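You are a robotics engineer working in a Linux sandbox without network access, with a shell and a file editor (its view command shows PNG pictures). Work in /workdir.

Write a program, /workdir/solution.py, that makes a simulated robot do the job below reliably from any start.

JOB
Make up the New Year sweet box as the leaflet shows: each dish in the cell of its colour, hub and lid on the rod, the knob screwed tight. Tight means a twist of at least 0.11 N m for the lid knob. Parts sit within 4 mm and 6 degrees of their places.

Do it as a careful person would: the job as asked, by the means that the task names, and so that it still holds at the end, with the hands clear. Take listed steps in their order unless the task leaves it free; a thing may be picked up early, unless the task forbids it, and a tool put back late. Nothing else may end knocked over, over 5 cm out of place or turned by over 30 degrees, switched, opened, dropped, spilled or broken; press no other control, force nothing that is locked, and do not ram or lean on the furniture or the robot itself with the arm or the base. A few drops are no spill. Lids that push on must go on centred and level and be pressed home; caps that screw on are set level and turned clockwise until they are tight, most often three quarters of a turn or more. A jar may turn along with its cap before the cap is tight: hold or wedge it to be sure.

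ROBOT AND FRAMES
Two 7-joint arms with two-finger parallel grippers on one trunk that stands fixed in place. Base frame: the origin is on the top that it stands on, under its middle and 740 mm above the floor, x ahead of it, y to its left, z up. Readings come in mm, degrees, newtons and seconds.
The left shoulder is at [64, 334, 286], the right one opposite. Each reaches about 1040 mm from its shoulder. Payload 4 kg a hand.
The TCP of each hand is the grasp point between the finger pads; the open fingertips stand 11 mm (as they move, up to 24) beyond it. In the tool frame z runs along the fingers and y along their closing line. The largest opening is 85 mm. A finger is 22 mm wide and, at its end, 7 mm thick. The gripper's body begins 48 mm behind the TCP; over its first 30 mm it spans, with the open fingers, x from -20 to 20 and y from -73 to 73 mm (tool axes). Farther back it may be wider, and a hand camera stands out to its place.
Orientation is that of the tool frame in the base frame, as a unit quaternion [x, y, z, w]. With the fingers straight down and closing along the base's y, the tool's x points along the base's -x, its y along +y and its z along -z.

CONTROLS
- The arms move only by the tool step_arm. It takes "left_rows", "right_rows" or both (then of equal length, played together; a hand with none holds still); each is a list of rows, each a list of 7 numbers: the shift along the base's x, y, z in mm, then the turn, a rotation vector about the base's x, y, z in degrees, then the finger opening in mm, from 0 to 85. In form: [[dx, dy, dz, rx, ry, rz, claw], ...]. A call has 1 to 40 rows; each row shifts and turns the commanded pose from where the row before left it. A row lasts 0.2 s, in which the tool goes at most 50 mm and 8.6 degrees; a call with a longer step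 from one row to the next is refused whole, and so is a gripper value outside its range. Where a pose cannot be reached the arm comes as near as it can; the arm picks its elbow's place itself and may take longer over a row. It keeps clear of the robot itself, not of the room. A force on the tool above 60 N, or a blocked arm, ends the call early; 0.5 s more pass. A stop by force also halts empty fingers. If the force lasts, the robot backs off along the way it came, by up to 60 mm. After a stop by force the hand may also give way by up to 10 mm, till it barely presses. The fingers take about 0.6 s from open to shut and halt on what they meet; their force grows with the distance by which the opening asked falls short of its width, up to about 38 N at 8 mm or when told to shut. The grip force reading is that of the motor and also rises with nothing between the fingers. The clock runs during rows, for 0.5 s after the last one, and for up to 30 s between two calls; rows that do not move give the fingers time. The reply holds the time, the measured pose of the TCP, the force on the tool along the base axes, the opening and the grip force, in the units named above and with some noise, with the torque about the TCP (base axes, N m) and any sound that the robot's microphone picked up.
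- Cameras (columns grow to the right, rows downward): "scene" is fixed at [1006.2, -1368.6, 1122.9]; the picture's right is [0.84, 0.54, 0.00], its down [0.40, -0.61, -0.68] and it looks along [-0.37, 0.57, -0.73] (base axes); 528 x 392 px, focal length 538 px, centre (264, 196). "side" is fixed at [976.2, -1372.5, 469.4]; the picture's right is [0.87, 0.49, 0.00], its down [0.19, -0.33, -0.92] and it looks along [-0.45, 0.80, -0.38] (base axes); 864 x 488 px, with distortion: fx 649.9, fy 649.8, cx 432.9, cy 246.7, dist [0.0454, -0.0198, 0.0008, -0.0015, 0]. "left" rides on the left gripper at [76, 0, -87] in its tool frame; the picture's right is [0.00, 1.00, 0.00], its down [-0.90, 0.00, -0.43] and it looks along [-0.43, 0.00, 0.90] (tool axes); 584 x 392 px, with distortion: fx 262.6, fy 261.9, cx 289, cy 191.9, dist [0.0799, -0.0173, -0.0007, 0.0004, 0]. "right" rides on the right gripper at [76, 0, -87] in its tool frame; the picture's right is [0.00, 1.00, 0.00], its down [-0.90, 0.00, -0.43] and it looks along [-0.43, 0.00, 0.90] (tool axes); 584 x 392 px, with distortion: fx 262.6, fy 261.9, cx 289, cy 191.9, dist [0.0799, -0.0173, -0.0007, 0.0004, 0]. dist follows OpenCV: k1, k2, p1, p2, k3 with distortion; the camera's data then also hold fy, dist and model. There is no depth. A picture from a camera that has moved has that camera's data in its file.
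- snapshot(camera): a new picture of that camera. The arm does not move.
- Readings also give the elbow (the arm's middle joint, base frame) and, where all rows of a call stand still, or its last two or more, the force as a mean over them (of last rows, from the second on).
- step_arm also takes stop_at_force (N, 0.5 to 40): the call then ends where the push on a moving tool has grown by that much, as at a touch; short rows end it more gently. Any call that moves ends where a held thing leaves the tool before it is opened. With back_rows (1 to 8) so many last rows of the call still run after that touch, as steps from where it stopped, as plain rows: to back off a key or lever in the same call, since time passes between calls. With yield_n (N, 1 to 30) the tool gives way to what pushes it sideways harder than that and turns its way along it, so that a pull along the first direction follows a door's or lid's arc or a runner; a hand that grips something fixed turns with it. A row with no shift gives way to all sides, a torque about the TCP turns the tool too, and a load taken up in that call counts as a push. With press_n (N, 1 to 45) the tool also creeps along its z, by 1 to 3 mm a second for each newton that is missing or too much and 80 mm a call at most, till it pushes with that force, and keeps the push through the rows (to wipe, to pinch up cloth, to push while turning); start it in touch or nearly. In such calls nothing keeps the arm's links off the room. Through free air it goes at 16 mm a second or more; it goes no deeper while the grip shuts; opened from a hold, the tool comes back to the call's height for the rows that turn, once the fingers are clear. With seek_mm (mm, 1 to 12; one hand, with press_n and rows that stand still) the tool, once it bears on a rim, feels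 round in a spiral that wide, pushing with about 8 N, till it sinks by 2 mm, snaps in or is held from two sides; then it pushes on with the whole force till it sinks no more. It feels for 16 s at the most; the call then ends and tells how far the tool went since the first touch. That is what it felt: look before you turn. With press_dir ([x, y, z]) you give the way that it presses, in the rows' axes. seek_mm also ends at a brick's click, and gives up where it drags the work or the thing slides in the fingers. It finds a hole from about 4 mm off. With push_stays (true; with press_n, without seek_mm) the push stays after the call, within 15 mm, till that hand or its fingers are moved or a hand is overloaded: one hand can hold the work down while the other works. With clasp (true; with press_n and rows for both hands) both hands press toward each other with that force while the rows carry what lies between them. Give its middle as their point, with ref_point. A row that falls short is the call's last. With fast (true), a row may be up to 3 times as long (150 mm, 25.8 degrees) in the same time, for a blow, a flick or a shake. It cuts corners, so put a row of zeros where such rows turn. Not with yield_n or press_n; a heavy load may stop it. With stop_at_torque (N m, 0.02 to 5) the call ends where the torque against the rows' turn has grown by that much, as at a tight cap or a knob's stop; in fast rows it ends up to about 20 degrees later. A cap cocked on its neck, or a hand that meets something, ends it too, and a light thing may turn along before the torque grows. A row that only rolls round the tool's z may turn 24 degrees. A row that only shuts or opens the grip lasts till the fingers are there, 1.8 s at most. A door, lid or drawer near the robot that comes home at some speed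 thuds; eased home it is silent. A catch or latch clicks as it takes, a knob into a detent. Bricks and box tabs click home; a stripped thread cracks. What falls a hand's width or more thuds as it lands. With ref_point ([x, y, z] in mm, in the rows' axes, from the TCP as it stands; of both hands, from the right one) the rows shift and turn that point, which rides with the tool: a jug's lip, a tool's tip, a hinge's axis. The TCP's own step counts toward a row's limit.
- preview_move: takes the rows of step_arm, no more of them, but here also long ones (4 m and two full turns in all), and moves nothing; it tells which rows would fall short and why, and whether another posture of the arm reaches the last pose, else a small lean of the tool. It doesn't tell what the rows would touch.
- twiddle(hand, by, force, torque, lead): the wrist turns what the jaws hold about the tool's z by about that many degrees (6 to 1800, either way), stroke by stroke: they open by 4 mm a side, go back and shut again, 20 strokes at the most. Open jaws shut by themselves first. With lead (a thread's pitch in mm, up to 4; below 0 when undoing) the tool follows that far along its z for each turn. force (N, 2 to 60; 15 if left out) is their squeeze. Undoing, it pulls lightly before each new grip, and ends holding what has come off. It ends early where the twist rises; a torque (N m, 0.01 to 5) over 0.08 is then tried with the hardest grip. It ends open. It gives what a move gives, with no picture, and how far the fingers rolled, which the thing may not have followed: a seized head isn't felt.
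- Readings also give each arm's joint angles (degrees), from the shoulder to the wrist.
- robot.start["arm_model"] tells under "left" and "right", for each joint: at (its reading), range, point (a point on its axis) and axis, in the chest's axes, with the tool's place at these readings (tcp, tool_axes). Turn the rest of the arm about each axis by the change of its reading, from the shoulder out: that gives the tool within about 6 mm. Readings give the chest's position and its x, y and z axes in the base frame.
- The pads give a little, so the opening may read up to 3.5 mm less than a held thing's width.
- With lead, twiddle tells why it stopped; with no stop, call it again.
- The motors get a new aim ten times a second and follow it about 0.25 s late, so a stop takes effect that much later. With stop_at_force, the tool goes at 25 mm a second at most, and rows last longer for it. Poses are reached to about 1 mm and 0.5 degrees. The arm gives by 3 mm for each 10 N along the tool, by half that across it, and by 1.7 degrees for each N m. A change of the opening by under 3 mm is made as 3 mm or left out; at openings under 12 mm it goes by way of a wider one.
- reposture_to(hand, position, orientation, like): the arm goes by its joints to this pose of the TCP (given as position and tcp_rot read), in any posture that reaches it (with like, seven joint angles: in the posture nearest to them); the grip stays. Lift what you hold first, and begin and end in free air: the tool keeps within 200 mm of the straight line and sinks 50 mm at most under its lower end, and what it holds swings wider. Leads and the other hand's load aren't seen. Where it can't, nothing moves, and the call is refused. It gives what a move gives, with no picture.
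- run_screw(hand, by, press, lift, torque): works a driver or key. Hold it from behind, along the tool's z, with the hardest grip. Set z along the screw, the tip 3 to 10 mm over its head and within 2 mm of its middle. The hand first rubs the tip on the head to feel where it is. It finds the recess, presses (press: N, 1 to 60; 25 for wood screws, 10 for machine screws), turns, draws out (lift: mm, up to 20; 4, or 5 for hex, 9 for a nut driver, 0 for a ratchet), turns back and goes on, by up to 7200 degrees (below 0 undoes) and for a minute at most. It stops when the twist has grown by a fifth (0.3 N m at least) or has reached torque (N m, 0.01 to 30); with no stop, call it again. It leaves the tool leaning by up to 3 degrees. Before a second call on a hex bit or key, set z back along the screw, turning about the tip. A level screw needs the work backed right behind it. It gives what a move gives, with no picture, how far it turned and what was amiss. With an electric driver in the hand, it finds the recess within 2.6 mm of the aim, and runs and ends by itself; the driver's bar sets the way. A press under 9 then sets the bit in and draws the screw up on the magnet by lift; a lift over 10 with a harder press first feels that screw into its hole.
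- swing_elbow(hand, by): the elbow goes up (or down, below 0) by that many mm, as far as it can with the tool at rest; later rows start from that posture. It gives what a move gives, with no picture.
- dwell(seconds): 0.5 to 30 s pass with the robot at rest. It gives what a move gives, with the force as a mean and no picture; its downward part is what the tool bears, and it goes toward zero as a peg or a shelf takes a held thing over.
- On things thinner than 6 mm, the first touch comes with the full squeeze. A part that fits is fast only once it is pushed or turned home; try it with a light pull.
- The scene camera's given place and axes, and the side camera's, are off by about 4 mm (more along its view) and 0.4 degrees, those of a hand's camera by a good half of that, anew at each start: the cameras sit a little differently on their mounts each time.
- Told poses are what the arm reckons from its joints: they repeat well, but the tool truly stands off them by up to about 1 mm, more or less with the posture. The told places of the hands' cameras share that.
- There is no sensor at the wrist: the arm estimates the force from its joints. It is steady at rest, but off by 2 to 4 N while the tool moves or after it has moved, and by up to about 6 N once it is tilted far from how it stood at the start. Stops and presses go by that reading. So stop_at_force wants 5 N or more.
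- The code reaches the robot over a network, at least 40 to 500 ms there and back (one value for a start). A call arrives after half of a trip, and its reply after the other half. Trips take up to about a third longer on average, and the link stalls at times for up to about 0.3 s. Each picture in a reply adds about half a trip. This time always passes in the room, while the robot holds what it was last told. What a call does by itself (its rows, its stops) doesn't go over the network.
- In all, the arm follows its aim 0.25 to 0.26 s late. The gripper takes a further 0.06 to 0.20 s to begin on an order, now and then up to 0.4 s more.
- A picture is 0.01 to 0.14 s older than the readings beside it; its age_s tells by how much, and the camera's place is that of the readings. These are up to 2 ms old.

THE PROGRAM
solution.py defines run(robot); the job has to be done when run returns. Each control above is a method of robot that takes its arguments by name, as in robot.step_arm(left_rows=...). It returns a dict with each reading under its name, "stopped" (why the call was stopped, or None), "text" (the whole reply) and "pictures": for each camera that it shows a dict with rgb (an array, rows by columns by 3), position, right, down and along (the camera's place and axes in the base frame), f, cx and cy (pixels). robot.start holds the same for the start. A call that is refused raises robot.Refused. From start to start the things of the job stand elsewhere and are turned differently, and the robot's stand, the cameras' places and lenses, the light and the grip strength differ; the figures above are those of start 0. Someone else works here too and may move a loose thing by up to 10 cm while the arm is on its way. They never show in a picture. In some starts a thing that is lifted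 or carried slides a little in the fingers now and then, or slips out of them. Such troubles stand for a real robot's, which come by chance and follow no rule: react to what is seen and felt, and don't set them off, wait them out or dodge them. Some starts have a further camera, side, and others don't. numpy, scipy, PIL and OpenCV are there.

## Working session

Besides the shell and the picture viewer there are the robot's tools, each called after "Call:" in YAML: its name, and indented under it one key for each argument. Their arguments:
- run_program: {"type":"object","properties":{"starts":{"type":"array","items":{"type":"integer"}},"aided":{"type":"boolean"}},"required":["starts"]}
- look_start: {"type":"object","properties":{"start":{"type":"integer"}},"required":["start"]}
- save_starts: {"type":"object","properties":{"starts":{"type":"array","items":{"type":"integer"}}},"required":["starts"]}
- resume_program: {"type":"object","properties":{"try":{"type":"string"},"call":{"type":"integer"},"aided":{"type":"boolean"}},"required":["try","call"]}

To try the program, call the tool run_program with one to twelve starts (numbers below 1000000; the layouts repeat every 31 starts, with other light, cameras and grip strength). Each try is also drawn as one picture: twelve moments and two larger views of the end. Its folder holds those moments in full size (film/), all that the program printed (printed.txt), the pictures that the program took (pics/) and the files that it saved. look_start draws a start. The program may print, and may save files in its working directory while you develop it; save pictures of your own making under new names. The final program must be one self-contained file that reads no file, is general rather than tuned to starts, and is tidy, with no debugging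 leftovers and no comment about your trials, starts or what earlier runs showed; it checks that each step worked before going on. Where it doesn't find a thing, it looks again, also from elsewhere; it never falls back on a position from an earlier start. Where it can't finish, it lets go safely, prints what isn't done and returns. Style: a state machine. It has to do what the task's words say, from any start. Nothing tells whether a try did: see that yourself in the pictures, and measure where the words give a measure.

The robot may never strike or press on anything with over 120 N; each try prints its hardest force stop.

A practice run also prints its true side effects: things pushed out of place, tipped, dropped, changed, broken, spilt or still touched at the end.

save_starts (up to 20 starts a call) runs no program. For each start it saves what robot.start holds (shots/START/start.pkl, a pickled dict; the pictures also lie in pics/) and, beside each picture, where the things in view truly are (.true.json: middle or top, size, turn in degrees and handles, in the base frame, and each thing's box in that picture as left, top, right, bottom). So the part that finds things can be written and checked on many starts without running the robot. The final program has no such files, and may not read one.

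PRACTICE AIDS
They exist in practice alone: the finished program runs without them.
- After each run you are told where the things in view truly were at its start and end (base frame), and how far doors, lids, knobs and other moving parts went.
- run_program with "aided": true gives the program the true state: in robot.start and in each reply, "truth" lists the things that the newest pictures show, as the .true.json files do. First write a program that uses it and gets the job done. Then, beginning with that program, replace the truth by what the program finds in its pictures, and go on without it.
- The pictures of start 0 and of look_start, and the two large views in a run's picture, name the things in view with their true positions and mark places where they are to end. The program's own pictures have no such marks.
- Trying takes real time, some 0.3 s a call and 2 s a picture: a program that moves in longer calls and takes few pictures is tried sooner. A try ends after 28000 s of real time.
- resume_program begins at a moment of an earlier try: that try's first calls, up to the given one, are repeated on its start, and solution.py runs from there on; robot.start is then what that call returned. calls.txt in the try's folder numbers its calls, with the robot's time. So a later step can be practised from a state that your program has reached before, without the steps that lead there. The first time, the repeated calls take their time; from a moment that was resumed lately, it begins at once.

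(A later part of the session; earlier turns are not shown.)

```bash
cd /workdir; cat src/4_arm.py src/5_planning.py
```

```text
# --------------------------------------------------------------------------------------------- arm

class Trouble(Exception):
    """A step did not go as planned."""


class OutOfReach(Trouble):
    """The working arm has no way to get there."""


class Dropped(Trouble):
    """The held part has left the fingers."""


UPPER_ARM, FOREARM, HAND_LENGTH = 421.0, 314.0, 310.0
OPEN = 85.0
FREE_HEIGHT = 135.0     # with the TCP this high the empty hand passes over the rod
MOST_ROWS = 40


class Arm:
    """One arm with its hand and camera. aim is the pose last asked for, tool the one last read."""

    def __init__(self, robot, side):
        self.robot, self.side = robot, side
        model = robot.start["arm_model"][side]
        chest = pose_of(robot.start["chest position"], np.transpose(robot.start["chest axes"]))
        self.shoulder = carry_points(chest, [*model["point"][0][:2], model["point"][1][2]])
        self.roll_sense = -np.sign(np.dot(model["axis"][6], model["tool_axes"][2]))
        self.read(robot.start)
        self.aim, self.claw, self.load = self.tool, OPEN, None
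        self.mount, self.white, self.calibrated = np.eye(4), np.ones(3), False

    def read(self, reply):
        turn = Rotation.from_quat(reply[f"{self.side}_tcp_rot"]).as_matrix()
        self.tool = pose_of(reply[f"{self.side}_position"], turn)
        self.gap, self.joints = reply[f"{self.side}_finger_gap"], reply[f"{self.side}_joint angles"]

    def look(self):
        shot = self.robot.snapshot(camera=self.side)["pictures"][self.side]
        return Picture(shot, self.tool, self.gap, self.mount)

    # Where the arm can go

    def polar(self, point):
        offset = np.subtract(point[:2], self.shoulder[:2])
        return float(np.hypot(*offset)), bearing(offset)

    def roll(self, pose):
        """The hand's turn about the vertical: 0 with the camera outward, the middle of the last joint's range."""
        return wrapped(bearing(pose[:3, 1]) + 90 - self.polar(pose[:3, 3])[1])

    def stance(self, point, roll, lean=0.0):
        """The tool at a point, fingers down; a positive lean raises the camera."""
        return upright(point, self.polar(point)[1] + roll + 180) @ pose_of(turn=(0, 180 + lean, 0))

    def strain(self, pose):
        """Nothing for an easy pose, growing toward the arm's limits and infinite beyond them or with the elbow far back."""
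        wrist = pose[:3, 3] - HAND_LENGTH * pose[:3, 2] - self.shoulder
        span, roll = np.linalg.norm(wrist), abs(self.roll(pose))
        if not 255 < span < 725 or roll > 165:
            return np.inf
        stoop = np.arccos(wrist[2] / span) - np.arccos((UPPER_ARM ** 2 + span ** 2 - FOREARM ** 2) / (2 * UPPER_ARM * span))
        elbow = UPPER_ARM * (np.sin(stoop) * heading(bearing(wrist)) + np.cos(stoop) * UP)
        if np.degrees(stoop) < 3 or elbow[0] < -110:
            return np.inf
        bend = angle_between((wrist - elbow) / FOREARM, pose[:3, 2])
        return (excess(span, 685, 20) + excess(285, span, 20) + excess(roll, 125, 25) + excess(22, bend, 15)
                + excess(bend, 100, 5) + excess(200, np.hypot(*wrist[:2]), 40) + excess(12, np.degrees(stoop), 6))

    def arc(self, start, goal, pace):
        """Poses a row apart that swing round the arm's base and never roll past the joint's end."""
        (radius, azimuth), (goal_radius, goal_azimuth) = self.polar(start[:3, 3]), self.polar(goal[:3, 3])
        reach, swing, rise = goal_radius - radius, goal_azimuth - azimuth, goal[2, 3] - start[2, 3]
        spin = self.roll(goal) - self.roll(start) + swing
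        spun = upright((0, 0, 0), spin) @ start
        tip = turn_between(spun, goal)
        length = np.linalg.norm([reach, np.radians(swing) * max(radius, goal_radius), rise])
        count = int(np.ceil(max(length / pace, (abs(spin) + np.linalg.norm(tip)) / min(7.5, pace / 4), 0.1)))
        poses = []
        for share in np.arange(1, count + 1) / count:
            pose = upright((0, 0, 0), (share - 1) * spin) @ pose_of(turn=share * tip) @ spun
            pose[:3, 3] = self.shoulder + (radius + share * reach) * heading(azimuth + share * swing)
            pose[2, 3] = start[2, 3] + share * rise
            poses.append(pose)
        return poses

    def route(self, goal, floor=lambda pose: FREE_HEIGHT):
        """Up, across and down to the goal; floor gives the TCP's least height on the way across."""
        def lifted(pose):
            return shifted(pose, max(0.0, floor(pose) - pose[2, 3]) * UP)

        pace = 24 if self.load else 38
        first, last = lifted(self.aim), lifted(goal)
        across = [lifted(pose) for pose in self.arc(first, last, pace)]
        return [*self.arc(self.aim, first, pace), first, *across, last, *self.arc(last, goal, pace)]

    def can_follow(self, poses):
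        """Asks the robot whether the poses are in reach, one after the other."""
        poses = poses[::-max(2, int(np.ceil(len(poses) / MOST_ROWS)))][::-1]
        rows = [[*(goal[:3, 3] - start[:3, 3]).tolist(), *turn_between(start, goal).tolist(), self.claw]
                for start, goal in zip([self.aim, *poses], poses)]
        try:
            return "fall short" not in self.robot.preview_move(**{f"{self.side}_rows": rows})["text"]
        except self.robot.Refused:
            return False

    # Moving

    def row_to(self, pose):
        shift, turn = (pose[:3, 3] - self.aim[:3, 3]).round(1), turn_between(self.aim, pose).round(1)
        self.aim = nudged(self.aim, np.r_[shift, turn], self.aim[:3, 3])
        return [*shift.tolist(), *turn.tolist(), self.claw]

    def play(self, poses, **options):
        """Takes the tool through the poses, a row each, and tells whether it got through."""
        for first in range(0, len(poses), MOST_ROWS):
            rows = [self.row_to(pose) for pose in poses[first:first + MOST_ROWS]]
            reply = self.robot.step_arm(**{f"{self.side}_rows": rows}, **options)
            self.read(reply)
            astray = distance(self.aim, self.tool) > 8 or np.linalg.norm(turn_between(self.aim, self.tool)) > 4
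            if reply["stopped"] or astray:
                self.aim = self.tool
            if self.load and self.gap < self.load - 5:
                self.load = None
                raise Dropped("it slipped out of the fingers")
            if reply["stopped"] or astray:
                return False
        return True

    def wait(self, rows, **options):
        return self.play([self.aim] * rows, **options)

    def follow(self, poses):
        """Moves through free air and comes to rest. Half of what the tool misses is put down to the aim."""
        if not self.play(poses + poses[-1:] * 2):
            self.wait(3)
            raise Trouble("the arm was held up on its way")
        miss = np.r_[self.tool[:3, 3] - self.aim[:3, 3], turn_between(self.aim, self.tool)]
        self.aim = nudged(self.aim, miss / 2, self.aim[:3, 3])

    def glide(self, goal, pace=20):
        self.follow(self.arc(self.aim, goal, pace))

    def rise(self, height, pace=15):
        self.glide(shifted(self.aim, height * UP), pace)

    def settle_at(self, goal, point=(0, 0, 0), within=0.35):
        """Brings a point of the tool exactly to where it lies in the goal, as seen from above."""
        for _ in range(4):
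            self.glide(goal, 10)
            if np.linalg.norm((carry_points(goal, point) - carry_points(self.tool, point))[:2]) < within:
                return

    def feel_to(self, goal, pace=2.5):
        """Creeps to the goal unless it bears on something before; tells how much of the way is left."""
        for _ in range(4):
            before = self.tool
            if self.play(self.arc(self.aim, goal, pace), stop_at_force=9):
                return 0.0
            if distance(before, self.tool) < 1.5:
                break
        return distance(self.tool, goal)

    def seek(self):
        """Feels round for the hole under a part that bears on its rim."""
        self.wait(3, press_n=8, seek_mm=4, press_dir=[0, 0, -1])
        self.aim = self.tool

    def shut_on(self, width):
        self.claw = 0.0
        self.wait(5)
        if abs(self.gap - width) > 3:
            raise Trouble(f"the fingers shut to {self.gap:.0f} mm, not {width:.0f}")
        self.load = width

    def open_to(self, claw):
        self.claw, self.load = min(float(claw), OPEN), None
        self.wait(5)

    def twiddle(self, by, lead, torque):
        """Turns what is between the fingers; tells how far they rolled, and whether the twist was reached."""
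        reply = self.robot.twiddle(hand=self.side, by=by, force=20, torque=torque, lead=lead)
        self.read(reply)
        self.aim, self.claw = self.tool, self.gap
        return abs(reply["fingers rolled"]), "twist" in (reply["stopped"] or "")

    def straighten(self):
        """If the elbow has wandered off to one side or behind the shoulder, the arm takes its plain posture anew, high up."""
        if self.joints[1] > 0 and abs(self.joints[2]) < 80:
            return
        azimuth = self.polar(self.aim[:3, 3])[1]
        rest = self.stance(self.shoulder + 400 * heading(azimuth) + 90 * UP, np.clip(self.roll(self.aim), -120, 120))
        self.play(self.route(rest))
        like = [azimuth, 12, 0, 85, 0, 85, self.roll(rest) * self.roll_sense]
        try:
            self.read(self.robot.reposture_to(hand=self.side, position=rest[:3, 3].tolist(), like=np.round(like, 1).tolist(),
                                              orientation=Rotation.from_matrix(rest[:3, :3]).as_quat().tolist()))
            self.aim = self.tool
        except self.robot.Refused:
            print("the arm keeps its posture")

    def unwind(self):
        """Rolls the hand away from the end of its last joint."""
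        if abs(self.joints[6]) > 155:
            back = np.array([0, 0, 0, 0, 0, -6.0 * np.sign(self.joints[6] * self.roll_sense)])
            self.follow([nudged(self.aim, rows * back, self.aim[:3, 3]) for rows in range(1, 6)])

    def park(self, work=None):
        """Draws the hand in and up, and swings it outward as far as it takes to clear the work."""
        self.unwind()
        azimuth, roll = self.polar(self.aim[:3, 3])[1], self.roll(self.aim)
        outward = np.sign(self.shoulder[1])
        for swing in range(0, 200, 10):
            spot = self.shoulder + 300 * heading(azimuth + outward * swing) + 115 * UP
            if swing == 0:
                self.glide(self.stance(spot, roll), 38)
            if work is None or np.linalg.norm(spot[:2] - work[:2]) > 540 or outward * azimuth + swing > 80:
                break
        self.glide(self.stance(spot, roll), 38)


# ---------------------------------------------------------------------------------------- planning

CARRY_LOW, CARRY_HIGH = 72.0, 104.0     # heights at which a held part passes over the loose things, and over the rod
STAGING_COST = 6.0                      # of having to set a part down and take it anew
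MOST_LEAN = 50                          # of the hand off the vertical when it sets a part down
DEEPEST_HOLD = 10.0                     # how far the fingertips reach past the middle of what they hold


@dataclass(eq=False)
class Part:
    """A thing to be put into the box. seat is its place in the tray's frame, pose where it was last seen."""
    name: str
    shape: Shape
    tint: np.ndarray
    seat: np.ndarray
    entry: float                # the height in the tray's frame below which it may touch the box
    pose: np.ndarray = None
    placed: bool = False
    fell: bool = False
    leads: list = ()            # further poses at which it may lie, the likeliest last
    setbacks: int = 0


CAMERA = np.array([76.0, 0.0, -87.0])
HAND_BALLS = np.array([(0, 55, -62, 20), (0, -55, -62, 20), (0, 0, -95, 45), (0, 0, -150, 48), (*CAMERA, 22),
                       (45, 0, -100, 22), (55, 0, -165, 35), (0, 0, -225, 48)], float)


def hand_balls(tool, gap):
    """The hand as balls: centres in the base frame, and radii."""
    tip, pad = fingertip(gap), gap / 2
    finger = [(7, pad + 3.5, tip - 4, 4), (-7, pad + 3.5, tip - 4, 4), (0, pad + 6, tip - 20, 11),
              (0, pad + 12, tip - 40, 15), (0, pad + 22, -38, 18)]
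    balls = np.vstack([finger, np.multiply(finger, (1, -1, 1, 1)), HAND_BALLS])
    return carry_points(tool, balls[:, :3]), balls[:, 3]


def grasp_opening(width):
    return min(width + 22, OPEN)


def depth_to_mat(tool, width):
    """How far beyond a tool's origin the fingertips may reach, with a thing so wide between them, and spare the mat."""
    spare = tool[2, 3] - 11 * abs(tool[2, 0]) - MAT_TOP - 1.5
    return min((abs(tool[2, 1]) * (gap / 2 + 7) - spare) / tool[2, 2] + fingertip(width) - fingertip(gap)
               for gap in (width, grasp_opening(width)))


def stem_grips(shape, pose):
    """Tool poses that hold the part's stem, each with its lean from the part's axis and a cost for a shallow hold."""
    stem = shape.stem
    middle = (stem.bottom + stem.top) / 2
    band = np.linspace(stem.bottom, stem.top, 15) - middle
    leans = (8, 16, *range(24, 85 if shape.overturned(pose) else MOST_LEAN, 6))
    for turn in range(0, 360, 15):
        for lean in (0, *leans, *np.negative(leans)):
            tool = pose @ upright(middle * UP, turn) @ pose_of(turn=(0, 180 + lean, 0))
            if tool[2, 2] > -0.5:
                continue
            sin, cos = np.sin(np.radians(lean)), np.cos(np.radians(lean))
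            choices = []
            for aside in (0, 2.5, -2.5, 5, -5, 7, -7):
                depth = min((middle - stem.keep_above + aside * sin - 11 * abs(sin)) / cos, DEEPEST_HOLD,
                            depth_to_mat(shifted(tool, aside * tool[:3, 0]), 2 * stem.radius))
                covered = np.mean((abs(band * sin - aside) < 9) & (-band * cos < depth))
                choices.append((excess(0.8, covered, 0.15) + (aside / 15) ** 2, aside, depth, covered))
            cost, aside, depth, covered = min(choices)
            if covered > 0.35:
                yield tool @ pose_of((aside, 0, depth - fingertip(2 * stem.radius))), lean, cost


def waist_grips(shape, pose):
    """The same for tool poses that hold it round its body."""
    for turn in (90, 270) if shape.symmetry else range(0, 360, 15):
        for lean in range(-180, 180, 6):
            tool = pose @ upright(0.6 * shape.deck * UP, turn) @ pose_of(turn=(0, 180 + lean, 0))
            if tool[2, 2] < -0.55 and (depth := min(DEEPEST_HOLD, depth_to_mat(tool, shape.waist))) > 0:
                yield tool @ pose_of((0, 0, depth - fingertip(shape.waist))), lean, excess(7, depth, 3)


def grips(shape, pose):
    """(cost, tool pose, width) of the ways to hold a part; an overturned one is held so that the hand can right it."""
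    if not shape.overturned(pose):
        return [(cost + (lean / (18 if lean > 0 else 14)) ** 2, tool, 2 * shape.stem.radius)
                for tool, lean, cost in stem_grips(shape, pose)]
    return [(cost + max(0, abs(lean) - MOST_LEAN) / 6 + (angle_between(-tool[:3, 2], UP) / 35) ** 2, tool, width)
            for kind, width in ((stem_grips, 2 * shape.stem.radius), (waist_grips, shape.waist))
            for tool, lean, cost in kind(shape, pose)]


def landing(shape, pose, spot, tilt):
    """The pose with which a part rests on a spot when it is turned from this pose to that tilt."""
    axis = np.cos(np.radians(tilt)) * UP + np.sin(np.radians(tilt)) * heading(bearing(pose[:3, 2]))
    turned = with_axis(pose, axis)
    return shifted(turned, spot[:3, 3] - (*carry_points(turned, shape.middle)[:2], shape.lowest(turned)))


def hover_over(tool, height=50):
    """The tool drawn up between its own fingers' planes."""
    way = UP - tool[2, 1] * tool[:3, 1]
    return shifted(tool, height * way / np.linalg.norm(way))


def near(bodies, pose):
    """Those of the (shape, pose) pairs that may hide some of a thing at this pose."""
    return [(shape, other) for shape, other in bodies if apart(pose, other) < shape.radius + 90]


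class Room:
    """What is known to stand where, and the poses that keep clear of it."""

    def __init__(self, arms):
        self.tray, self.mat, self.parts = None, None, []
        self.fixtures = [(0, 0, 1e5, MAT_TOP), (0, 0, 55, 300)] + [(*arm.shoulder[:2], 45, 300) for arm in arms]

    def move_tray(self, pose):
        self.tray = pose
        for part in self.parts:
            if part.placed:
                part.pose = pose @ part.seat

    def box(self):
        """The tray with the parts that are in it, as one thing."""
        return Assembly([(TRAY, np.eye(4)), *((part.shape, part.seat) for part in self.parts if part.placed)], TRAY_RIM)

    def on_tray(self, shape, pose):
        """Whether a thing at this pose reaches over the tray."""
        return apart(pose, self.tray) < TRAY.radius + shape.radius

    def bodies(self, but=None):
        """The (shape, pose) pairs of all known things."""
        parts = [(part.shape, part.pose) for part in self.parts if part is not but and part.pose is not None]
        return parts + ([] if self.tray is None else [(TRAY, self.tray)])

    def bodies_near(self, pose, but=None):
        return near(self.bodies(but), pose)

    def columns(self, but=None):
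        """Upright cylinders that enclose all known things, as rows of x, y, radius and top."""
        rows = [row for shape, pose in self.bodies(but) if shape is not TRAY for row in shape.columns(pose)]
        if self.tray is not None:
            rows += [(*carry_points(self.tray, (x, y, 0))[:2], radius, MAT_TOP + top) for x, y, radius, top in TRAY_COLUMNS]
        return np.array(self.fixtures + rows)

    def overhang(self, points):
        """How far the points lie outside the mat; negative inside it."""
        return (abs(carry_points(inverse(self.mat), points)[..., :2]) - MAT_HALF).max(-1)

    def hazard(self, tool, gap, columns):
        """The cost of coming near known things, or of sticking out low beyond the mat among unknown ones."""
        centres, radii = hand_balls(tool, gap)
        beside = np.linalg.norm(centres[:, None, :2] - columns[:, :2], axis=2) - columns[:, 2]
        clearance = np.hypot(beside.clip(0), (centres[:, 2:] - columns[:, 3]).clip(0)).min(1) - radii
        if clearance.min() < 0.5:
            return np.inf
        cost = 2 * float((1 - clearance / radii.clip(0, 20)).clip(0).max()) ** 2
        if self.mat is not None:
            beyond = self.overhang(centres) + radii - 0.25 * centres[:, 2]
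            cost += excess(beyond[centres[:, 2] - radii < 330].max(initial=0), 20, 45)
        return cost

    def viewpoints(self, arm, target, away, slant=0, unlike=()):
        """Tool poses, best first, from which the camera sees the target that far away and that far off the vertical."""
        columns, options = self.columns(), []
        for roll in range(-150, 151, 25):
            for lean in (-35, -20, -10, 0, 12, 24, 36, 48):
                for off_axis in (4, 12, 20):
                    sight = np.array([-np.sin(np.radians(off_axis)), 0, np.cos(np.radians(off_axis))])
                    tool = arm.stance(target, roll, lean) @ pose_of(-CAMERA - away * sight)
                    cost = arm.strain(tool)
                    if cost == np.inf:
                        continue
                    cost += self.hazard(tool, OPEN, columns) + ((abs(lean - off_axis) - slant) / 14) ** 2
                    cost += ((off_axis - 12) / 9) ** 2 + (lean / 50) ** 2 + abs(roll - arm.roll(arm.aim)) / 200
                    cost += sum(excess(95, angle_between(tool[:3, 1], other.tool[:3, 1]), 35) for other in unlike)
                    options.append((cost, tool))
        return ranked(options)

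    def set_downs(self, arm, part, hold, target, turns):
        """(cost, tool pose) pairs, best first, that bring a part so held to the target, turned by any of the turns."""
        columns, options = self.columns(but=part), []
        gap = (arm.load or 2 * part.shape.stem.radius) + 12
        for turn in turns:
            tool = nudged(target, np.r_[0, 0, 0, turn * UP], carry_points(target, part.shape.middle)) @ inverse(hold)
            cost = max(arm.strain(tool), arm.strain(shifted(tool, (CARRY_HIGH - target[2, 3]) * UP)))
            if cost < np.inf:
                options.append((cost + self.hazard(tool, gap, columns), tool))
        return sorted((option for option in options if option[0] < np.inf), key=lambda option: option[0])

    def seatings(self, arm, part, hold):
        turns = (0,) if part.shape.symmetry else range(0, 360, 20)
        return self.set_downs(arm, part, hold, self.tray @ part.seat, turns)

    def grasps(self, arm, part):
        """(tool pose, width) pairs, best first, that take the part; those that can go straight to its seat are favoured."""
        columns, options = self.columns(but=part), []
        for cost, tool, width in grips(part.shape, part.pose):
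            cost += max(arm.strain(tool), arm.strain(shifted(tool, (FREE_HEIGHT - tool[2, 3]) * UP)))
            if cost < np.inf:
                cost += self.hazard(tool, grasp_opening(width), columns) + self.hazard(hover_over(tool), OPEN, columns) / 4
                options.append((cost + abs(arm.roll(tool) - arm.roll(arm.aim)) / 300, (tool, width)))
        totals = []
        for cost, (tool, width) in sorted(options, key=lambda option: option[0])[:60]:
            seatings = [] if part.shape.overturned(part.pose) else self.seatings(arm, part, inverse(tool) @ part.pose)
            totals.append((cost + min([STAGING_COST] + [seating[0] for seating in seatings]), (tool, width)))
        return ranked(totals)

    def stagings(self, arm, part, hold, spot):
        """Set-downs on a spot that leave the part as nearly upright as the hand can lean."""
        shape, toward_hand = part.shape, -hold[2, :3]
        hinge = heading(bearing(toward_hand) - 90)
        options = []
        for tilt in {max(0.0, angle_between(toward_hand, UP) - MOST_LEAN + spare) for spare in (0, 8, 16)}:
            target = landing(shape, pose_of(turn=tilt * hinge), spot, tilt)
            options += [(cost + (3 + tilt / 5 if tilt else 0), tool)
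                        for cost, tool in self.set_downs(arm, part, hold, target, range(0, 360, 20))]
        return options

    def free_spots(self, arm, part):
        """Bare places on the mat, best first, where a part can be set down and taken anew."""
        others = np.array([(*pose[:2, 3], shape.radius) for shape, pose in self.bodies(but=part)])
        options = []
        for x in np.arange(-MAT_HALF[0], MAT_HALF[0], 15):
            for y in np.arange(-MAT_HALF[1], MAT_HALF[1], 15):
                spot = upright((*carry_points(self.mat, (x, y, 0))[:2], MAT_TOP))
                inside = -self.overhang(spot[:3, 3]) - part.shape.radius
                room = (np.linalg.norm(others[:, :2] - spot[:2, 3], axis=1) - others[:, 2]).min() - part.shape.radius
                if inside > 5 and room > 3:
                    radius = arm.polar(spot[:3, 3])[0]
                    options.append((excess(40, inside, 25) + excess(35, room, 12) + excess(300, radius, 30)
                                    + excess(radius, 600, 40) + apart(spot, arm.tool) / 200, spot))
        return ranked(options)

    def carry_floor(self, shape, hold):
        """For a part so held, the TCP's least height at a pose: over the loose things, and over the rod near it."""
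        def floor(tool):
            pose = tool @ hold
            nearness = np.clip((shape.radius + 150 - apart(pose, self.tray)) / 45, 0, 1)
            return tool[2, 3] - shape.lowest(pose) + CARRY_LOW + nearness * (CARRY_HIGH - CARRY_LOW)
        return floor


def ranked(options):
    return [thing for cost, thing in sorted(options, key=lambda option: option[0]) if cost < np.inf]
```

```bash
cd /workdir; sed -n 1,330p src/6_job.py
```

```text
# --------------------------------------------------------------------------------------------- job

THREAD, PITCH = 3.0, 1.0    # how far the knob runs down the rod, and how far in one turn
TWIST = 0.18                # N m, with a margin over the 0.11 that counts as tight
CELLS = [upright(CELL_RADIUS * heading(yaw) + TRAY_FLOOR * UP, yaw) for yaw in range(0, 360, 45)]
LOOSE, ROUGH = leeway((5, 5, 5), (7, 7, 6)), leeway((6, 6, 12), (10, 10, 10))
GOOD_MERIT, SURE_MERIT = 0.45, 0.53
TINT_LIMIT = 0.3
MOST_SETBACKS = 12          # with any one part
MOST_STEPS = 360            # of the state machine


def tint(hue, saturation):
    return saturation * heading(hue)[:2]


def leaflet_parts():
    """The parts in the order in which the leaflet puts them in. The dishes' cells are read off the tray."""
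    dishes = (("kumquat", 26, 0.75), ("green raisin", 130, 0.55), ("melon seed", 0, 0.0), ("red date", 2, 0.78),
              ("haw candy", 330, 0.35), ("dried plum", 270, 0.6), ("lotus seed", 50, 0.7), ("peanut", 220, 0.7))
    return [Part("hub", HUB, tint(44, 0.72), upright(TRAY_FLOOR * UP), ROD_TOP),
            *(Part(f"{name} dish", DISH, tint(hue, saturation), None, TRAY_RIM + 1) for name, hue, saturation in dishes),
            Part("lid", LID, tint(0, 0.65), upright(TRAY_RIM * UP), ROD_TOP - LID.stem.bottom),
            Part("knob", KNOB, tint(44, 0.72), upright((TRAY_RIM + LID.height + THREAD) * UP), ROD_TOP)]


def tipped(shape, pose, tilts):
    """Poses of a part round the same middle, tipped to all sides by each of the tilts."""
    middle = carry_points(pose, shape.middle)
    return [pose_of(middle, tilt * heading(way)) @ upright((0, 0, 0), bearing(pose[:3, 0])) @ pose_of(-shape.middle)
            for tilt in tilts for way in range(0, 360, 30)]


@dataclass
class Sighting:
    shape: Shape
    match: Match
    tint: np.ndarray


class State(Enum):
    CHOOSE = auto()
    FIND_TRAY = auto()
    TAKE_OVER = auto()
    FIND_MAT = auto()
    STUDY_TRAY = auto()
    SEARCH = auto()
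    LOCATE = auto()
    TRACE = auto()
    PICK = auto()
    STAGE = auto()
    PLACE = auto()
    CHECK = auto()
    REVIEW = auto()
    SCREW = auto()
    UNSCREW = auto()
    RECOVER = auto()
    GIVE_UP = auto()
    DONE = auto()


class Job:
    """The state machine. Each state is the method of its name, which returns the next state."""

    def __init__(self, robot):
        self.robot = robot
        self.arm, self.idle = Arm(robot, "right"), Arm(robot, "left")
        self.room = Room((self.arm, self.idle))
        self.parts = self.room.parts = leaflet_parts()
        self.dishes = [part for part in self.parts if part.shape is DISH]
        self.overviews = self.take_overviews()
        self.part, self.hold, self.pictures, self.trouble = None, None, [], None
        self.tray_known = self.reviewed = self.tight = False
        self.turns = 0.0

    def run(self):
        state, steps = State.CHOOSE, 0
        while state is not State.DONE:
            state, steps = state if steps < MOST_STEPS else State.GIVE_UP, steps + 1
            try:
                state = getattr(self, state.name.lower())()
            except (Trouble, self.robot.Refused) as trouble:
                print(f"{state.name.lower()}{f', {self.part.name}' if self.part else ''}: {trouble}")
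                state, self.trouble = State.RECOVER, trouble

    def choose(self):
        if self.room.tray is None:
            return State.FIND_TRAY
        if self.room.mat is None:
            return State.FIND_MAT
        if not (self.tray_known and self.arm.calibrated):
            return State.STUDY_TRAY
        self.part = next((part for part in self.parts if not part.placed), None)
        if self.part is None:
            return State.DONE if self.tight else State.SCREW
        if self.part.shape is LID and not self.reviewed:
            return State.REVIEW
        if self.part.pose is None:
            return State.SEARCH
        return State.TRACE if self.part.fell else State.LOCATE

    # Looking

    def view(self, target, away, slant=0, unlike=()):
        """A picture of the target from the best viewpoint that the arm can get to."""
        self.arm.claw = OPEN
        self.arm.straighten()
        for tool in self.room.viewpoints(self.arm, target, away, slant, unlike)[:60:3]:
            route = self.arm.route(tool)
            if self.arm.can_follow(route):
                self.arm.follow(route)
                return self.arm.look()
        raise OutOfReach("there is no viewpoint in reach")

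    def take_overviews(self):
        """Pictures of the whole table: from the fixed cameras, again with the arms drawn in, and from the raised hands."""
        fixed = [name for name in self.robot.start["pictures"] if name not in ("left", "right")]
        for _ in range(3):
            for name in fixed:
                yield Picture(self.robot.snapshot(camera=name)["pictures"][name])
            for arm in (self.arm, self.idle):
                arm.park()
            for name in fixed:
                yield Picture(self.robot.snapshot(camera=name)["pictures"][name])
            for arm in (self.arm, self.idle):
                for azimuth in (-35, 10, 55):
                    spot = arm.shoulder + 330 * heading(np.sign(arm.shoulder[1]) * azimuth) + 130 * UP
                    route = arm.route(arm.stance(spot, 0, 35))
                    if arm.can_follow(route):
                        arm.follow(route)
                        yield arm.look()
                arm.park()

    def spot_tray(self, picture, near):
        """The match of the tray, with all that is in it, round a point, or None."""
        if any(dish.placed for dish in self.dishes):
            rims = PlanView(picture, near, 280, MAT_TOP + TRAY_RIM, 2.5).likenesses(LID, 0.2, 2)
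            guesses = [upright((*rim[:2, 3], MAT_TOP), yaw) for rim, _ in rims for yaw in np.arange(0, 360, 7.5)]
        else:
            floors = PlanView(picture, near, 280, MAT_TOP + TRAY_FLOOR, 2.5).likenesses(TRAY, 0.25, 1)
            guesses = [floor for floor, _ in floors]
        match = fit([picture], self.room.box(), guesses, leeway((8, 8, 3), (0.3, 0.3, 4))) if guesses else None
        return match if match and match.merit > 0.45 else None

    def find_tray(self):
        for picture in self.overviews:
            wheels = PlanView(picture, (300, 0), 1000, MAT_TOP + 10, 4).colour_wheels(3)
            matches = [match for match in (self.spot_tray(picture, wheel) for wheel in wheels) if match]
            if matches:
                self.room.move_tray(max(matches, key=lambda match: match.merit).pose)
                centre = self.room.tray[:3, 3]
                if self.idle.polar(centre)[0] < self.arm.polar(centre)[0] - 120:
                    self.arm, self.idle = self.idle, self.arm
                return State.TAKE_OVER
        return State.GIVE_UP

    def take_over(self):
        self.idle.park(self.room.tray[:3, 3])
        self.arm.unwind()
        return State.CHOOSE

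    def find_mat(self):
        centre, pictures = self.room.tray[:3, 3], []
        while len(pictures) < 4:
            pictures.append(self.view(centre, 470, unlike=pictures[-1:]))
            if len(pictures) < 2:
                continue
            first, *more = [PlanView(picture, centre, 620, MAT_TOP, 5) for picture in pictures]
            for guess, _ in first.likenesses(MAT, 0.4, 1, more):
                mat = fit(pictures, MAT, [guess], leeway((8, 8, 1), (0.1, 0.1, 1)))
                if mat.merit > 0.35 and (abs(carry_points(inverse(mat.pose), centre)[:2]) < MAT_HALF).all():
                    self.room.mat = mat.pose
                    return State.CHOOSE
        self.room.tray = None
        raise Trouble("the tray's mat is not in the pictures")

    def study_tray(self):
        """Measures the tray from all sides, which also calibrates the hand's camera, and reads its colours."""
        arm, room = self.arm, self.room
        pictures, poses = [], []
        for away, slant in ((340, 0), (270, 0), (270, 0), (270, 25)):
            picture = self.view(room.tray[:3, 3], away, slant, unlike=pictures[-2:])
            if not poses:
                match = self.spot_tray(picture, room.tray[:3, 3])
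                if match is None:
                    room.tray = None
                    raise Trouble("the tray is not where it was seen")
                room.move_tray(match.pose)
            pictures.append(picture)
            poses.append(fit([picture], room.box(), [room.tray], leeway((5, 5, 5), (1, 1, 2)), tries=50).pose)
        mount, tray, spread = calibrate(pictures, poses)
        if spread > 0.8:
            raise Trouble("the views of the tray disagree")
        arm.mount, arm.calibrated = mount, True
        for picture in pictures:
            picture.set_mount(mount)
        room.move_tray(tray)
        self.read_cells(pictures)
        self.tray_known = True
        return State.CHOOSE

    def read_cells(self, pictures):
        """Gives each dish the cell of its colour. Where dishes are in already, it finds the tray's turn instead."""
        def colours(pose, paint):
            points = carry_points(pose, paint[:, :3])
            return np.vstack([picture.colours(points, [(TRAY, self.room.tray)]) for picture in pictures])

        def tints(samples):
            white = max((np.median(sample, axis=0) for sample in samples), key=min)
            return white / white.mean(), np.array([tint_of(sample, white) for sample in samples])

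        wanted = np.array([dish.tint for dish in self.dishes])
        if not any(dish.placed for dish in self.dishes):
            self.arm.white, seen = tints([colours(self.room.tray @ cell, CELL_PAINT) for cell in CELLS])
            _, cells = linear_sum_assignment(((wanted[:, None] - seen) ** 2).sum(2))
            if np.linalg.norm(wanted - seen[cells], axis=1).max() > 1.5 * TINT_LIMIT:
                raise Trouble("the cells do not show the leaflet's colours")
            for dish, cell in zip(self.dishes, cells):
                dish.seat, dish.tint = CELLS[cell], seen[cell]
            return
        readings = []
        for yaw in range(0, 360, 45):
            tray = self.room.tray @ upright((0, 0, 0), yaw)
            white, seen = tints([colours(tray @ dish.seat, DISH.paint if dish.placed else CELL_PAINT) for dish in self.dishes])
            readings.append((np.linalg.norm(seen - wanted), white, tray))
        _, self.arm.white, tray = min(readings, key=lambda reading: reading[0])
        self.room.move_tray(tray)

    def follow_tray(self, picture):
        """Measures the tray, with all that is in it, anew from where the hand is now."""
        room = self.room
        level = upright((*room.tray[:2, 3], MAT_TOP), bearing(room.tray[:3, 0]))
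        cover = [(part.shape, part.pose) for part in self.parts
                 if not part.placed and part.pose is not None and room.on_tray(part.shape, part.pose)]
        match = fit([picture], room.box(), [level], leeway((1.5, 1.5, 0.5), (0.1, 0.1, 1)), cover, tries=6)
        if match.merit < 0.55:
            moved = fit([picture], room.box(), [level], leeway((8, 8, 0.5), (0.1, 0.1, 6)), cover, tries=30)
            match = moved if moved.merit > match.merit + 0.05 else match
        if match.merit > 0.38:
            room.move_tray(match.pose)
        elif match.count > 60:
            self.tray_known = False
            raise Trouble("the tray is not where it was")

    def tint_at(self, pictures, shape, pose, others=()):
        """The tint that the pictures show where the shape has its colour, or None if that is out of view."""
        colours = np.vstack([picture.colours(shape.coloured(pose), [(shape, pose), *others]) for picture in pictures])
        return tint_of(colours, self.arm.white) if len(colours) > 10 else None

    def sightings(self, picture, part, centre, half):
        """All that the picture shows of the part's shape round a point, the tray aside."""
        shape, room = part.shape, self.room
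        view = PlanView(picture, centre, half, MAT_TOP / 2 + shape.plan[0, 2], 2.5)
        guesses = [guess for guess, _ in view.likenesses(shape, 0.45, 12 if shape is DISH else 4)
                   if room.overhang(guess[:3, 3]) < 230 and apart(guess, room.tray) > TRAY.radius]
        found = []
        for guess in guesses + ([] if part.pose is None else [part.pose]):
            match = fit([picture], shape, [guess, *tipped(shape, guess, (50,) if shape is KNOB else ())], LOOSE, tries=8)
            seen = self.tint_at([picture], shape, match.pose)
            if match.merit > (SURE_MERIT if part.fell else GOOD_MERIT) and seen is not None:
                found.append(Sighting(shape, match, seen))
        return found

    def identify(self, sightings):
        """Shares the sightings out among the loose parts by shape and colour."""
        loose = [part for part in self.parts if not part.placed]
        kept = []
        for sighting in sorted(sightings, key=lambda sighting: (sighting.shape is KNOB, -sighting.match.merit)):
            misses = [unlikeness(part.tint, sighting.tint) for part in loose if part.shape is sighting.shape]
            if min(misses) < TINT_LIMIT and all(apart(sighting.match.pose, other.match.pose) > 38 for other in kept):
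                kept.append(sighting)
        costs = np.full((len(loose), len(kept) + len(loose)), 1.0)
        for row, part in enumerate(loose):
            for column, sighting in enumerate(kept):
                miss = unlikeness(part.tint, sighting.tint) if part.shape is sighting.shape else 1.0
                costs[row, column] = 0.8 * (miss / TINT_LIMIT) ** 2 + 0.5 * max(0.0, 0.8 - sighting.match.merit)
        return {loose[row]: kept[column] for row, column in zip(*linear_sum_assignment(costs)) if column < len(kept)}

    def search(self):
        """Looks over the mat and round it till every loose part is seen, and from other sides for the one that is due."""
        room, due, sightings = self.room, self.part, []
        missing = [part for part in self.parts if not part.placed and part.pose is None]
        kinds = {part.shape: part for part in reversed(missing)}.values()
        rounds = ([(x, y) for x in (-300, 0, 300) for y in (-110, 110)],
                  [(x, y) for x in (-440, -150, 150, 440) for y in (-190, 0, 190)])
        for spots in rounds:
            targets, looks = [carry_points(room.mat, (x, y, 0)) for x, y in spots], []
            while targets and any(part.pose is None for part in missing):
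                targets.sort(key=lambda target: -np.linalg.norm(target - self.arm.tool[:3, 3]))
                target = targets.pop()
                try:
                    picture = self.view(target, 400, unlike=[looks[-1][0]] if looks and spots is rounds[1] else ())
                except OutOfReach:
                    continue
                looks.append((picture, target))
                for part in kinds:
                    sightings += self.sightings(picture, part, target, 330)
                named = self.identify(sightings)
                for part in missing:
                    part.pose = named[part].match.pose if part in named else None
            if due.pose is None:
                matches = [match for picture, target in looks if (match := self.find_anyhow([picture], target, 170))]
                due.leads = [match.pose for match in sorted(matches, key=lambda match: match.evidence)[-3:]]
                if due.leads:
                    due.pose, due.fell = due.leads.pop(), True
            if due.pose is not None:
                return State.CHOOSE
        due.pose, due.fell = room.tray, True
        raise OutOfReach("it is nowhere to be seen")

    def locate(self):
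        """Takes a close look at the part that is due; someone may have moved it."""
        part = self.part
        for _ in range(3):
            centre = carry_points(part.pose, part.shape.deck * UP)
            self.pictures = [self.view(centre, 190 + part.shape.radius)]
            sighting = self.identify(self.sightings(self.pictures[0], part, centre, 130 + part.shape.radius)).get(part)
            if sighting is None:
                break
            moved, part.pose = apart(part.pose, sighting.match.pose), sighting.match.pose
            if moved < 40:
                if part.shape is KNOB:
                    self.study_knob()
                return State.PICK
        part.pose = None
        raise Trouble("it is not where it was last seen")

    def trace(self):
        """Looks from several sides for a part that has fallen or sits badly; it may lie askew, also on other things."""
```

```bash
cd /workdir; sed -n 331,660p src/6_job.py
```

```text
        part, shape, room = self.part, self.part.shape, self.room
        centre, seat = carry_points(part.pose, shape.middle), room.tray @ part.seat
        pictures = self.pictures = [self.view(centre, 220 + shape.radius)]
        pictures.append(self.view(centre, 190 + shape.radius, 20, unlike=pictures))
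        best = self.find_anyhow(pictures, centre, 100, [part.pose, seat])
        if best is None or best.merit < 0.7:
            pose = best.pose if best else part.pose
            pictures.append(self.view(carry_points(pose, shape.middle), 190 + shape.radius, 30, unlike=pictures))
            best = self.find_anyhow(pictures, centre, 100, [pose, seat])
        if best is None:
            part.pose = part.leads.pop() if part.leads else None
            raise Trouble("it is not where it fell")
        part.pose, part.leads = best.pose, ()
        if distance(part.pose, seat) < 8 and self.sits_well(pictures, part):
            return self.count_in()
        if shape is KNOB:
            self.study_knob()
        return State.PICK

    def find_anyhow(self, pictures, centre, half, hints=()):
        """The best match round a point for the part that is due, however it lies, or None."""
        part, shape, room = self.part, self.part.shape, self.room
        boxed = [(member, room.tray @ seat) for member, seat in room.box().members]
        masked = [picture.without(boxed) for picture in pictures]

        def has_its_colour(pose):
            seen = self.tint_at(pictures, shape, pose)
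            return seen is not None and self.likeliest(shape, seen) is part

        guesses = [pose for picture in pictures
                   for pose in poses_anyhow(picture, shape, part.tint, self.arm.white, np.r_[centre[:2], 40], half, 250)]
        rough = [refine(masked, shape, guess, guess, ROUGH, spreads=(6, 5, 4, 3, 2, 1.5, 1, 0.8))
                 for guess in guesses if has_its_colour(guess)]
        guesses = [*hints, *(match.pose for match in sorted(rough, key=lambda match: -match.evidence)[:36])]
        matches = [fit(masked, shape, [guess], LOOSE, near(boxed, guess), tries=16) for guess in guesses]
        matches = [match for match in matches
                   if match.merit > SURE_MERIT and match.evidence > 12 * len(pictures) and has_its_colour(match.pose)]
        return max(matches, key=lambda match: match.evidence, default=None)

    def likeliest(self, shape, seen):
        """The part of this shape whose colour comes nearest to a seen tint, or None if none comes near."""
        part = min((part for part in self.parts if part.shape is shape), key=lambda part: unlikeness(part.tint, seen))
        return part if unlikeness(part.tint, seen) < 1.5 * TINT_LIMIT else None

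    def study_knob(self):
        """The knob looks round however it lies, so its axis is taken from several slanting views."""
        knob = self.part
        centre = carry_points(knob.pose, KNOB.middle)
        for _ in range(2):
            self.pictures.append(self.view(centre, 180, 35, unlike=self.pictures[-2:]))
        guesses = [knob.pose, upright(centre - KNOB.middle), *tipped(KNOB, knob.pose, range(25, 180, 25))]
        knob.pose = fit(self.pictures, KNOB, guesses, leeway((4, 4, 5), (10, 10, 1)), tries=20).pose

    # Handling

    def pick(self):
        arm, part = self.arm, self.part
        arm.straighten()
        for grasp, width in self.room.grasps(arm, part)[:30]:
            route = arm.route(hover_over(grasp))
            if arm.can_follow(route + arm.arc(route[-1], grasp, 25)):
                break
        else:
            raise OutOfReach("there is no grasp in reach")
        arm.follow(route)
        picture = arm.look()
        if fit([picture], part.shape, [part.pose], leeway((1.5, 1.5, 1.5), (2, 2, 2))).merit < 0.35:
            raise Trouble("it has moved")
        pose = self.resting_pose([*self.pictures, picture])
        grasp, part.pose = pose @ inverse(part.pose) @ grasp, pose
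        self.take_hold(grasp, width)
        arm.shut_on(width)
        self.hold = inverse(arm.tool) @ part.pose
        self.hold[1, 3] -= carry_points(self.hold, part.shape.stem.top * UP)[1]
        return State.STAGE if tilt_of(pose) > (6 if part.shape is KNOB else 55) else State.PLACE

    def resting_pose(self, pictures):
        """The pose of the part that is due; it is taken to stand level unless the pictures clearly show otherwise."""
        part = self.part
        others = self.room.bodies_near(part.pose, but=part)
        free = fit(pictures, part.shape, [part.pose], leeway((2, 2, 2), (4, 4, 3)), others)
        middle = part.shape.deck * UP
        righted = with_axis(free.pose, UP)
        righted = shifted(righted, carry_points(free.pose, middle) - carry_points(righted, middle))
        level = fit(pictures, part.shape, [righted], leeway((2, 2, 2), (0.1, 0.1, 3)), others)
        return level.pose if tilt_of(free.pose) < 7 and level.merit > free.merit - 0.05 else free.pose

    def take_hold(self, grasp, width):
        """Comes down from above the grasp with the fingers just wide enough."""
        self.arm.claw = grasp_opening(width)
        self.arm.settle_at(hover_over(grasp, 22), within=0.7)
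        if self.arm.feel_to(grasp, 4) > 3:
            raise Trouble("the fingers met something on the way down")
        self.arm.wait(2)

    def carry_over(self, set_downs):
        """Carries the held part to above the first of the set-downs that the arm can get to; tells whether there is one."""
        arm, floor = self.arm, self.room.carry_floor(self.part.shape, self.hold)
        for _, tool in set_downs[:8]:
            above = shifted(tool, (floor(tool) - tool[2, 3]) * UP)
            route = arm.route(above, floor)
            if arm.can_follow(route + arm.arc(above, tool, 25)):
                arm.follow(route)
                return True
        return False

    def held_pose(self, picture):
        """Where a picture shows the held part, which may have slid in the fingers. The knob's tilt does not show."""
        shape, expected = self.part.shape, picture.tool @ self.hold
        others = self.room.bodies_near(expected, but=self.part)
        if shape is KNOB:
            steady, loose, swings = leeway((1, 1, 1.5), (0.1,) * 3), leeway((4, 0.7, 4), (0.1,) * 3, picture.tool), (0,)
        else:
            steady = leeway((1, 1, 1.5), (0.8, 0.8, 2), expected)
            loose, swings = leeway((4, 0.7, 4), (3, 5, 8), picture.tool), (0, -10, 10, -20, 20)
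        match = fit([picture], shape, [expected], steady, others)
        pinch = carry_points(expected, shape.stem.top * UP)
        guesses = [nudged(expected, np.r_[-slide * UP, swing * picture.tool[:3, 1]], pinch)
                   for slide in (0, 3, 6) for swing in swings]
        slid = fit([picture], shape, guesses, loose, others, tries=60)
        return slid.pose if slid.merit > match.merit + 0.1 else match.pose

    def measure_hold(self):
        """Takes a picture in free air and measures in it how the part sits in the fingers."""
        picture = self.arm.look()
        self.part.pose = self.held_pose(picture)
        self.hold = inverse(picture.tool) @ self.part.pose
        return picture

    def target_for(self, pose, place):
        """The pose that a part is to take at a place: a round one keeps its turn."""
        if self.part.shape.symmetry:
            return place
        return pose_of(place[:3, 3], with_axis(pose, place[:3, 2])[:3, :3])

    def place(self):
        arm, room, part = self.arm, self.room, self.part
        seatings = [seating for seating in room.seatings(arm, part, self.hold) if seating[0] < 2 * STAGING_COST]
        if not self.carry_over(sorted(seatings, key=self.turning_cost)):
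            return State.STAGE
        depth, self.reviewed = part.entry + 3 - part.seat[2, 3], False
        for attempt in range(3):
            self.follow_tray(self.measure_hold())
            target = self.target_for(part.pose, room.tray @ part.seat)
            if not room.set_downs(arm, part, self.hold, target, (0,)):
                break
            arm.settle_at(shifted(target, depth * UP) @ inverse(self.hold), self.hold[:3, 3])
            bottom = arm.aim[2, 3] - depth - 1
            if arm.feel_to(shifted(arm.aim, (bottom - arm.aim[2, 3]) * UP)) > 3.5 and attempt:
                arm.seek()
                arm.feel_to(shifted(arm.aim, min(0.0, bottom - arm.aim[2, 3]) * UP))
            pose = self.held_pose(arm.look())
            if pose[2, 3] < target[2, 3] + 3 and apart(pose, target) < 4:
                part.pose = pose
                self.let_go()
                return State.CHECK
            arm.rise(target[2, 3] + depth + 12 - pose[2, 3], 6)
        raise Trouble("it does not go in")

    def turning_cost(self, set_down):
        cost, tool = set_down
        return cost + abs(self.arm.roll(tool) - self.arm.roll(self.arm.aim)) / 300

    def let_go(self):
        arm = self.arm
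        if arm.claw == 0:
            arm.open_to(arm.gap + 13)
        arm.glide(hover_over(arm.aim, 30), 8)
        arm.claw = OPEN
        arm.rise(35, 8)

    def stage(self):
        """Sets the held part down on a bare place of the mat, as nearly upright as can be, to take it anew from there."""
        arm, room, part = self.arm, self.room, self.part
        spots = room.free_spots(arm, part)
        while spots:
            spot, *spots = spots
            spots = [other for other in spots if apart(other, spot) > 45]
            if not self.carry_over(sorted(room.stagings(arm, part, self.hold, spot), key=self.turning_cost)):
                continue
            tilt = round(tilt_of(arm.aim @ self.hold) / 2) * 2
            self.measure_hold()
            target = landing(part.shape, part.pose, spot, tilt)
            arm.glide(shifted(target, (CARRY_LOW - MAT_TOP) * UP) @ inverse(self.hold))
            left = arm.feel_to(shifted(target, 10 * UP) @ inverse(self.hold), 5)
            if not left and arm.feel_to(shifted(target, -UP) @ inverse(self.hold)) < 7:
                part.pose, part.fell = target, tilt > 4
                self.let_go()
                return State.CHOOSE
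        return State.GIVE_UP

    def sits_well(self, pictures, part):
        """Whether the pictures show the part in its seat."""
        shape, seat = part.shape, self.room.tray @ part.seat
        others, keyed = self.room.bodies_near(seat, but=part), bool(shape.symmetry)
        seated = fit(pictures, shape, [seat], leeway((1, 1, 0.3), (0.1, 0.1, 1.5 if keyed else 0.1)), others)
        free = fit(pictures, shape, [seat], leeway((3, 3, 4), (5, 5, 4 if keyed else 0.1)), others, tries=30)
        match = free if free.merit > seated.merit + 0.06 else seated
        seen = self.tint_at(pictures, shape, match.pose, others)
        coloured = seen is None or unlikeness(part.tint, seen) < 1.5 * TINT_LIMIT
        close = distance(match.pose, seat) < 3 and np.linalg.norm(turn_between(seat, match.pose)) < 4.5
        return match.merit > GOOD_MERIT and coloured and close

    def count_in(self):
        part = self.part
        part.pose, part.placed, part.fell = self.room.tray @ part.seat, True, False
        print(f"{part.name} is in place")
        return State.CHOOSE

    def check(self):
        picture, self.part.fell = self.arm.look(), True
        self.follow_tray(picture)
        if not self.sits_well([picture], self.part):
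            raise Trouble("it does not seem to sit in its place")
        return self.count_in()

    def review(self):
        """Before the lid goes on, all that is in the tray is checked once more."""
        picture = self.view(self.room.tray[:3, 3], 290)
        self.follow_tray(picture)
        self.reviewed = True
        for part in [part for part in self.parts if part.placed and not self.sits_well([picture], part)]:
            print(f"{part.name} needs another look")
            part.placed, part.fell = False, True
        return State.CHOOSE

    def reach_for_knob(self):
        """Brings the open fingers round the knob on the rod, from straight above."""
        arm, room = self.arm, self.room
        knob = self.part = self.parts[-1]
        grasp = arm.stance(knob.pose[:3, 3] + (KNOB.stem.keep_above + 1 + fingertip(30)) * UP, 0)
        arm.claw = OPEN
        arm.follow(arm.route(hover_over(grasp, 35)))
        self.follow_tray(arm.look())
        self.take_hold(shifted(grasp, np.r_[room.tray[:2, 3] - grasp[:2, 3], 0]), KNOB.waist)

    def knob_is_down(self):
        """Whether the knob is seen to have run down the thread onto the lid."""
        knob = self.parts[-1]
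        pictures = [self.arm.look(), self.view(knob.pose[:3, 3], 190, 40)]
        halfway = shifted(knob.pose, -THREAD / 2 * UP)
        match = fit(pictures, KNOB, [halfway], leeway((1, 1, 2), (0.1,) * 3), self.room.bodies_near(halfway, but=knob), tries=20)
        return match.merit > GOOD_MERIT and match.pose[2, 3] < halfway[2, 3]

    def screw(self):
        """Turns the knob till the twist is reached twice running, at the end of the thread and not before."""
        self.reach_for_knob()
        stops = 0
        for _ in range(6):
            rolled, twisted = self.arm.twiddle(720, PITCH, TWIST)
            self.turns, stops = self.turns + rolled / 360, stops + 1 if twisted else 0
            if stops == 2 or self.turns > THREAD / PITCH + 2.5:
                break
        self.let_go()
        if stops < 2 or not (self.turns > 0.8 * THREAD / PITCH or self.knob_is_down()):
            print("the knob has not run down the thread")
            return State.UNSCREW
        self.tight = True
        self.clear_hand()
        print("the box is made up and its knob is tight")
        return State.CHOOSE

    def unscrew(self):
        """Takes the knob off the rod again and sets it down, to be taken anew."""
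        arm, knob = self.arm, self.parts[-1]
        knob.setbacks += 3
        if knob.setbacks > MOST_SETBACKS:
            return State.GIVE_UP
        self.reach_for_knob()
        arm.twiddle(-360 * (min(self.turns, THREAD / PITCH) + 0.5), -PITCH, 2 * TWIST)
        self.hold, self.turns = inverse(arm.tool) @ knob.pose, 0.0
        knob.placed, knob.fell = False, True
        arm.shut_on(KNOB.waist)
        if arm.feel_to(shifted(arm.aim, 10 * UP)) > 3:
            self.let_go()
            return State.GIVE_UP
        return State.STAGE

    def clear_hand(self):
        arm = self.arm
        radius, azimuth = arm.polar(arm.aim[:3, 3])
        spot = arm.shoulder + np.clip(radius, 320, 520) * heading(azimuth)
        arm.follow(arm.route(arm.stance(spot, np.clip(arm.roll(arm.aim), -120, 120))))

    # Setbacks

    def recover(self):
        arm, part = self.arm, self.part
        if part is not None:
            part.setbacks += 1
            if part.setbacks > MOST_SETBACKS:
                return State.GIVE_UP
        if arm.load:
            return State.STAGE
        if isinstance(self.trouble, Dropped):
            part.pose, part.fell = upright((*(arm.tool @ self.hold)[:2, 3], MAT_TOP)), True
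            self.reviewed = False
        if arm.tool[2, 3] < FREE_HEIGHT - 10:
            self.let_go()
        other_can_reach = self.room.tray is not None and self.idle.polar(self.room.tray[:3, 3])[0] < 650
        if isinstance(self.trouble, OutOfReach) and other_can_reach:
            self.clear_hand()
            self.arm, self.idle = self.idle, self.arm
            return State.TAKE_OVER
        return State.CHOOSE

    def give_up(self):
        """Sets down by touch what is held, lifts the hand away and tells what is left to do."""
        arm = self.arm
        try:
            if arm.load:
                arm.feel_to(shifted(arm.aim, -(arm.aim @ self.hold)[2, 3] * UP))
                self.let_go()
            self.clear_hand()
        except (Trouble, self.robot.Refused) as trouble:
            print(f"the hand could not be lifted clear: {trouble}")
        undone = [f"the {part.name} is not in place" for part in self.parts if not part.placed]
        print("not done: " + "; ".join(undone + ["the knob is not screwed tight"] * (not self.tight)))
        return State.DONE


def run(robot):
    Job(robot).run()
```

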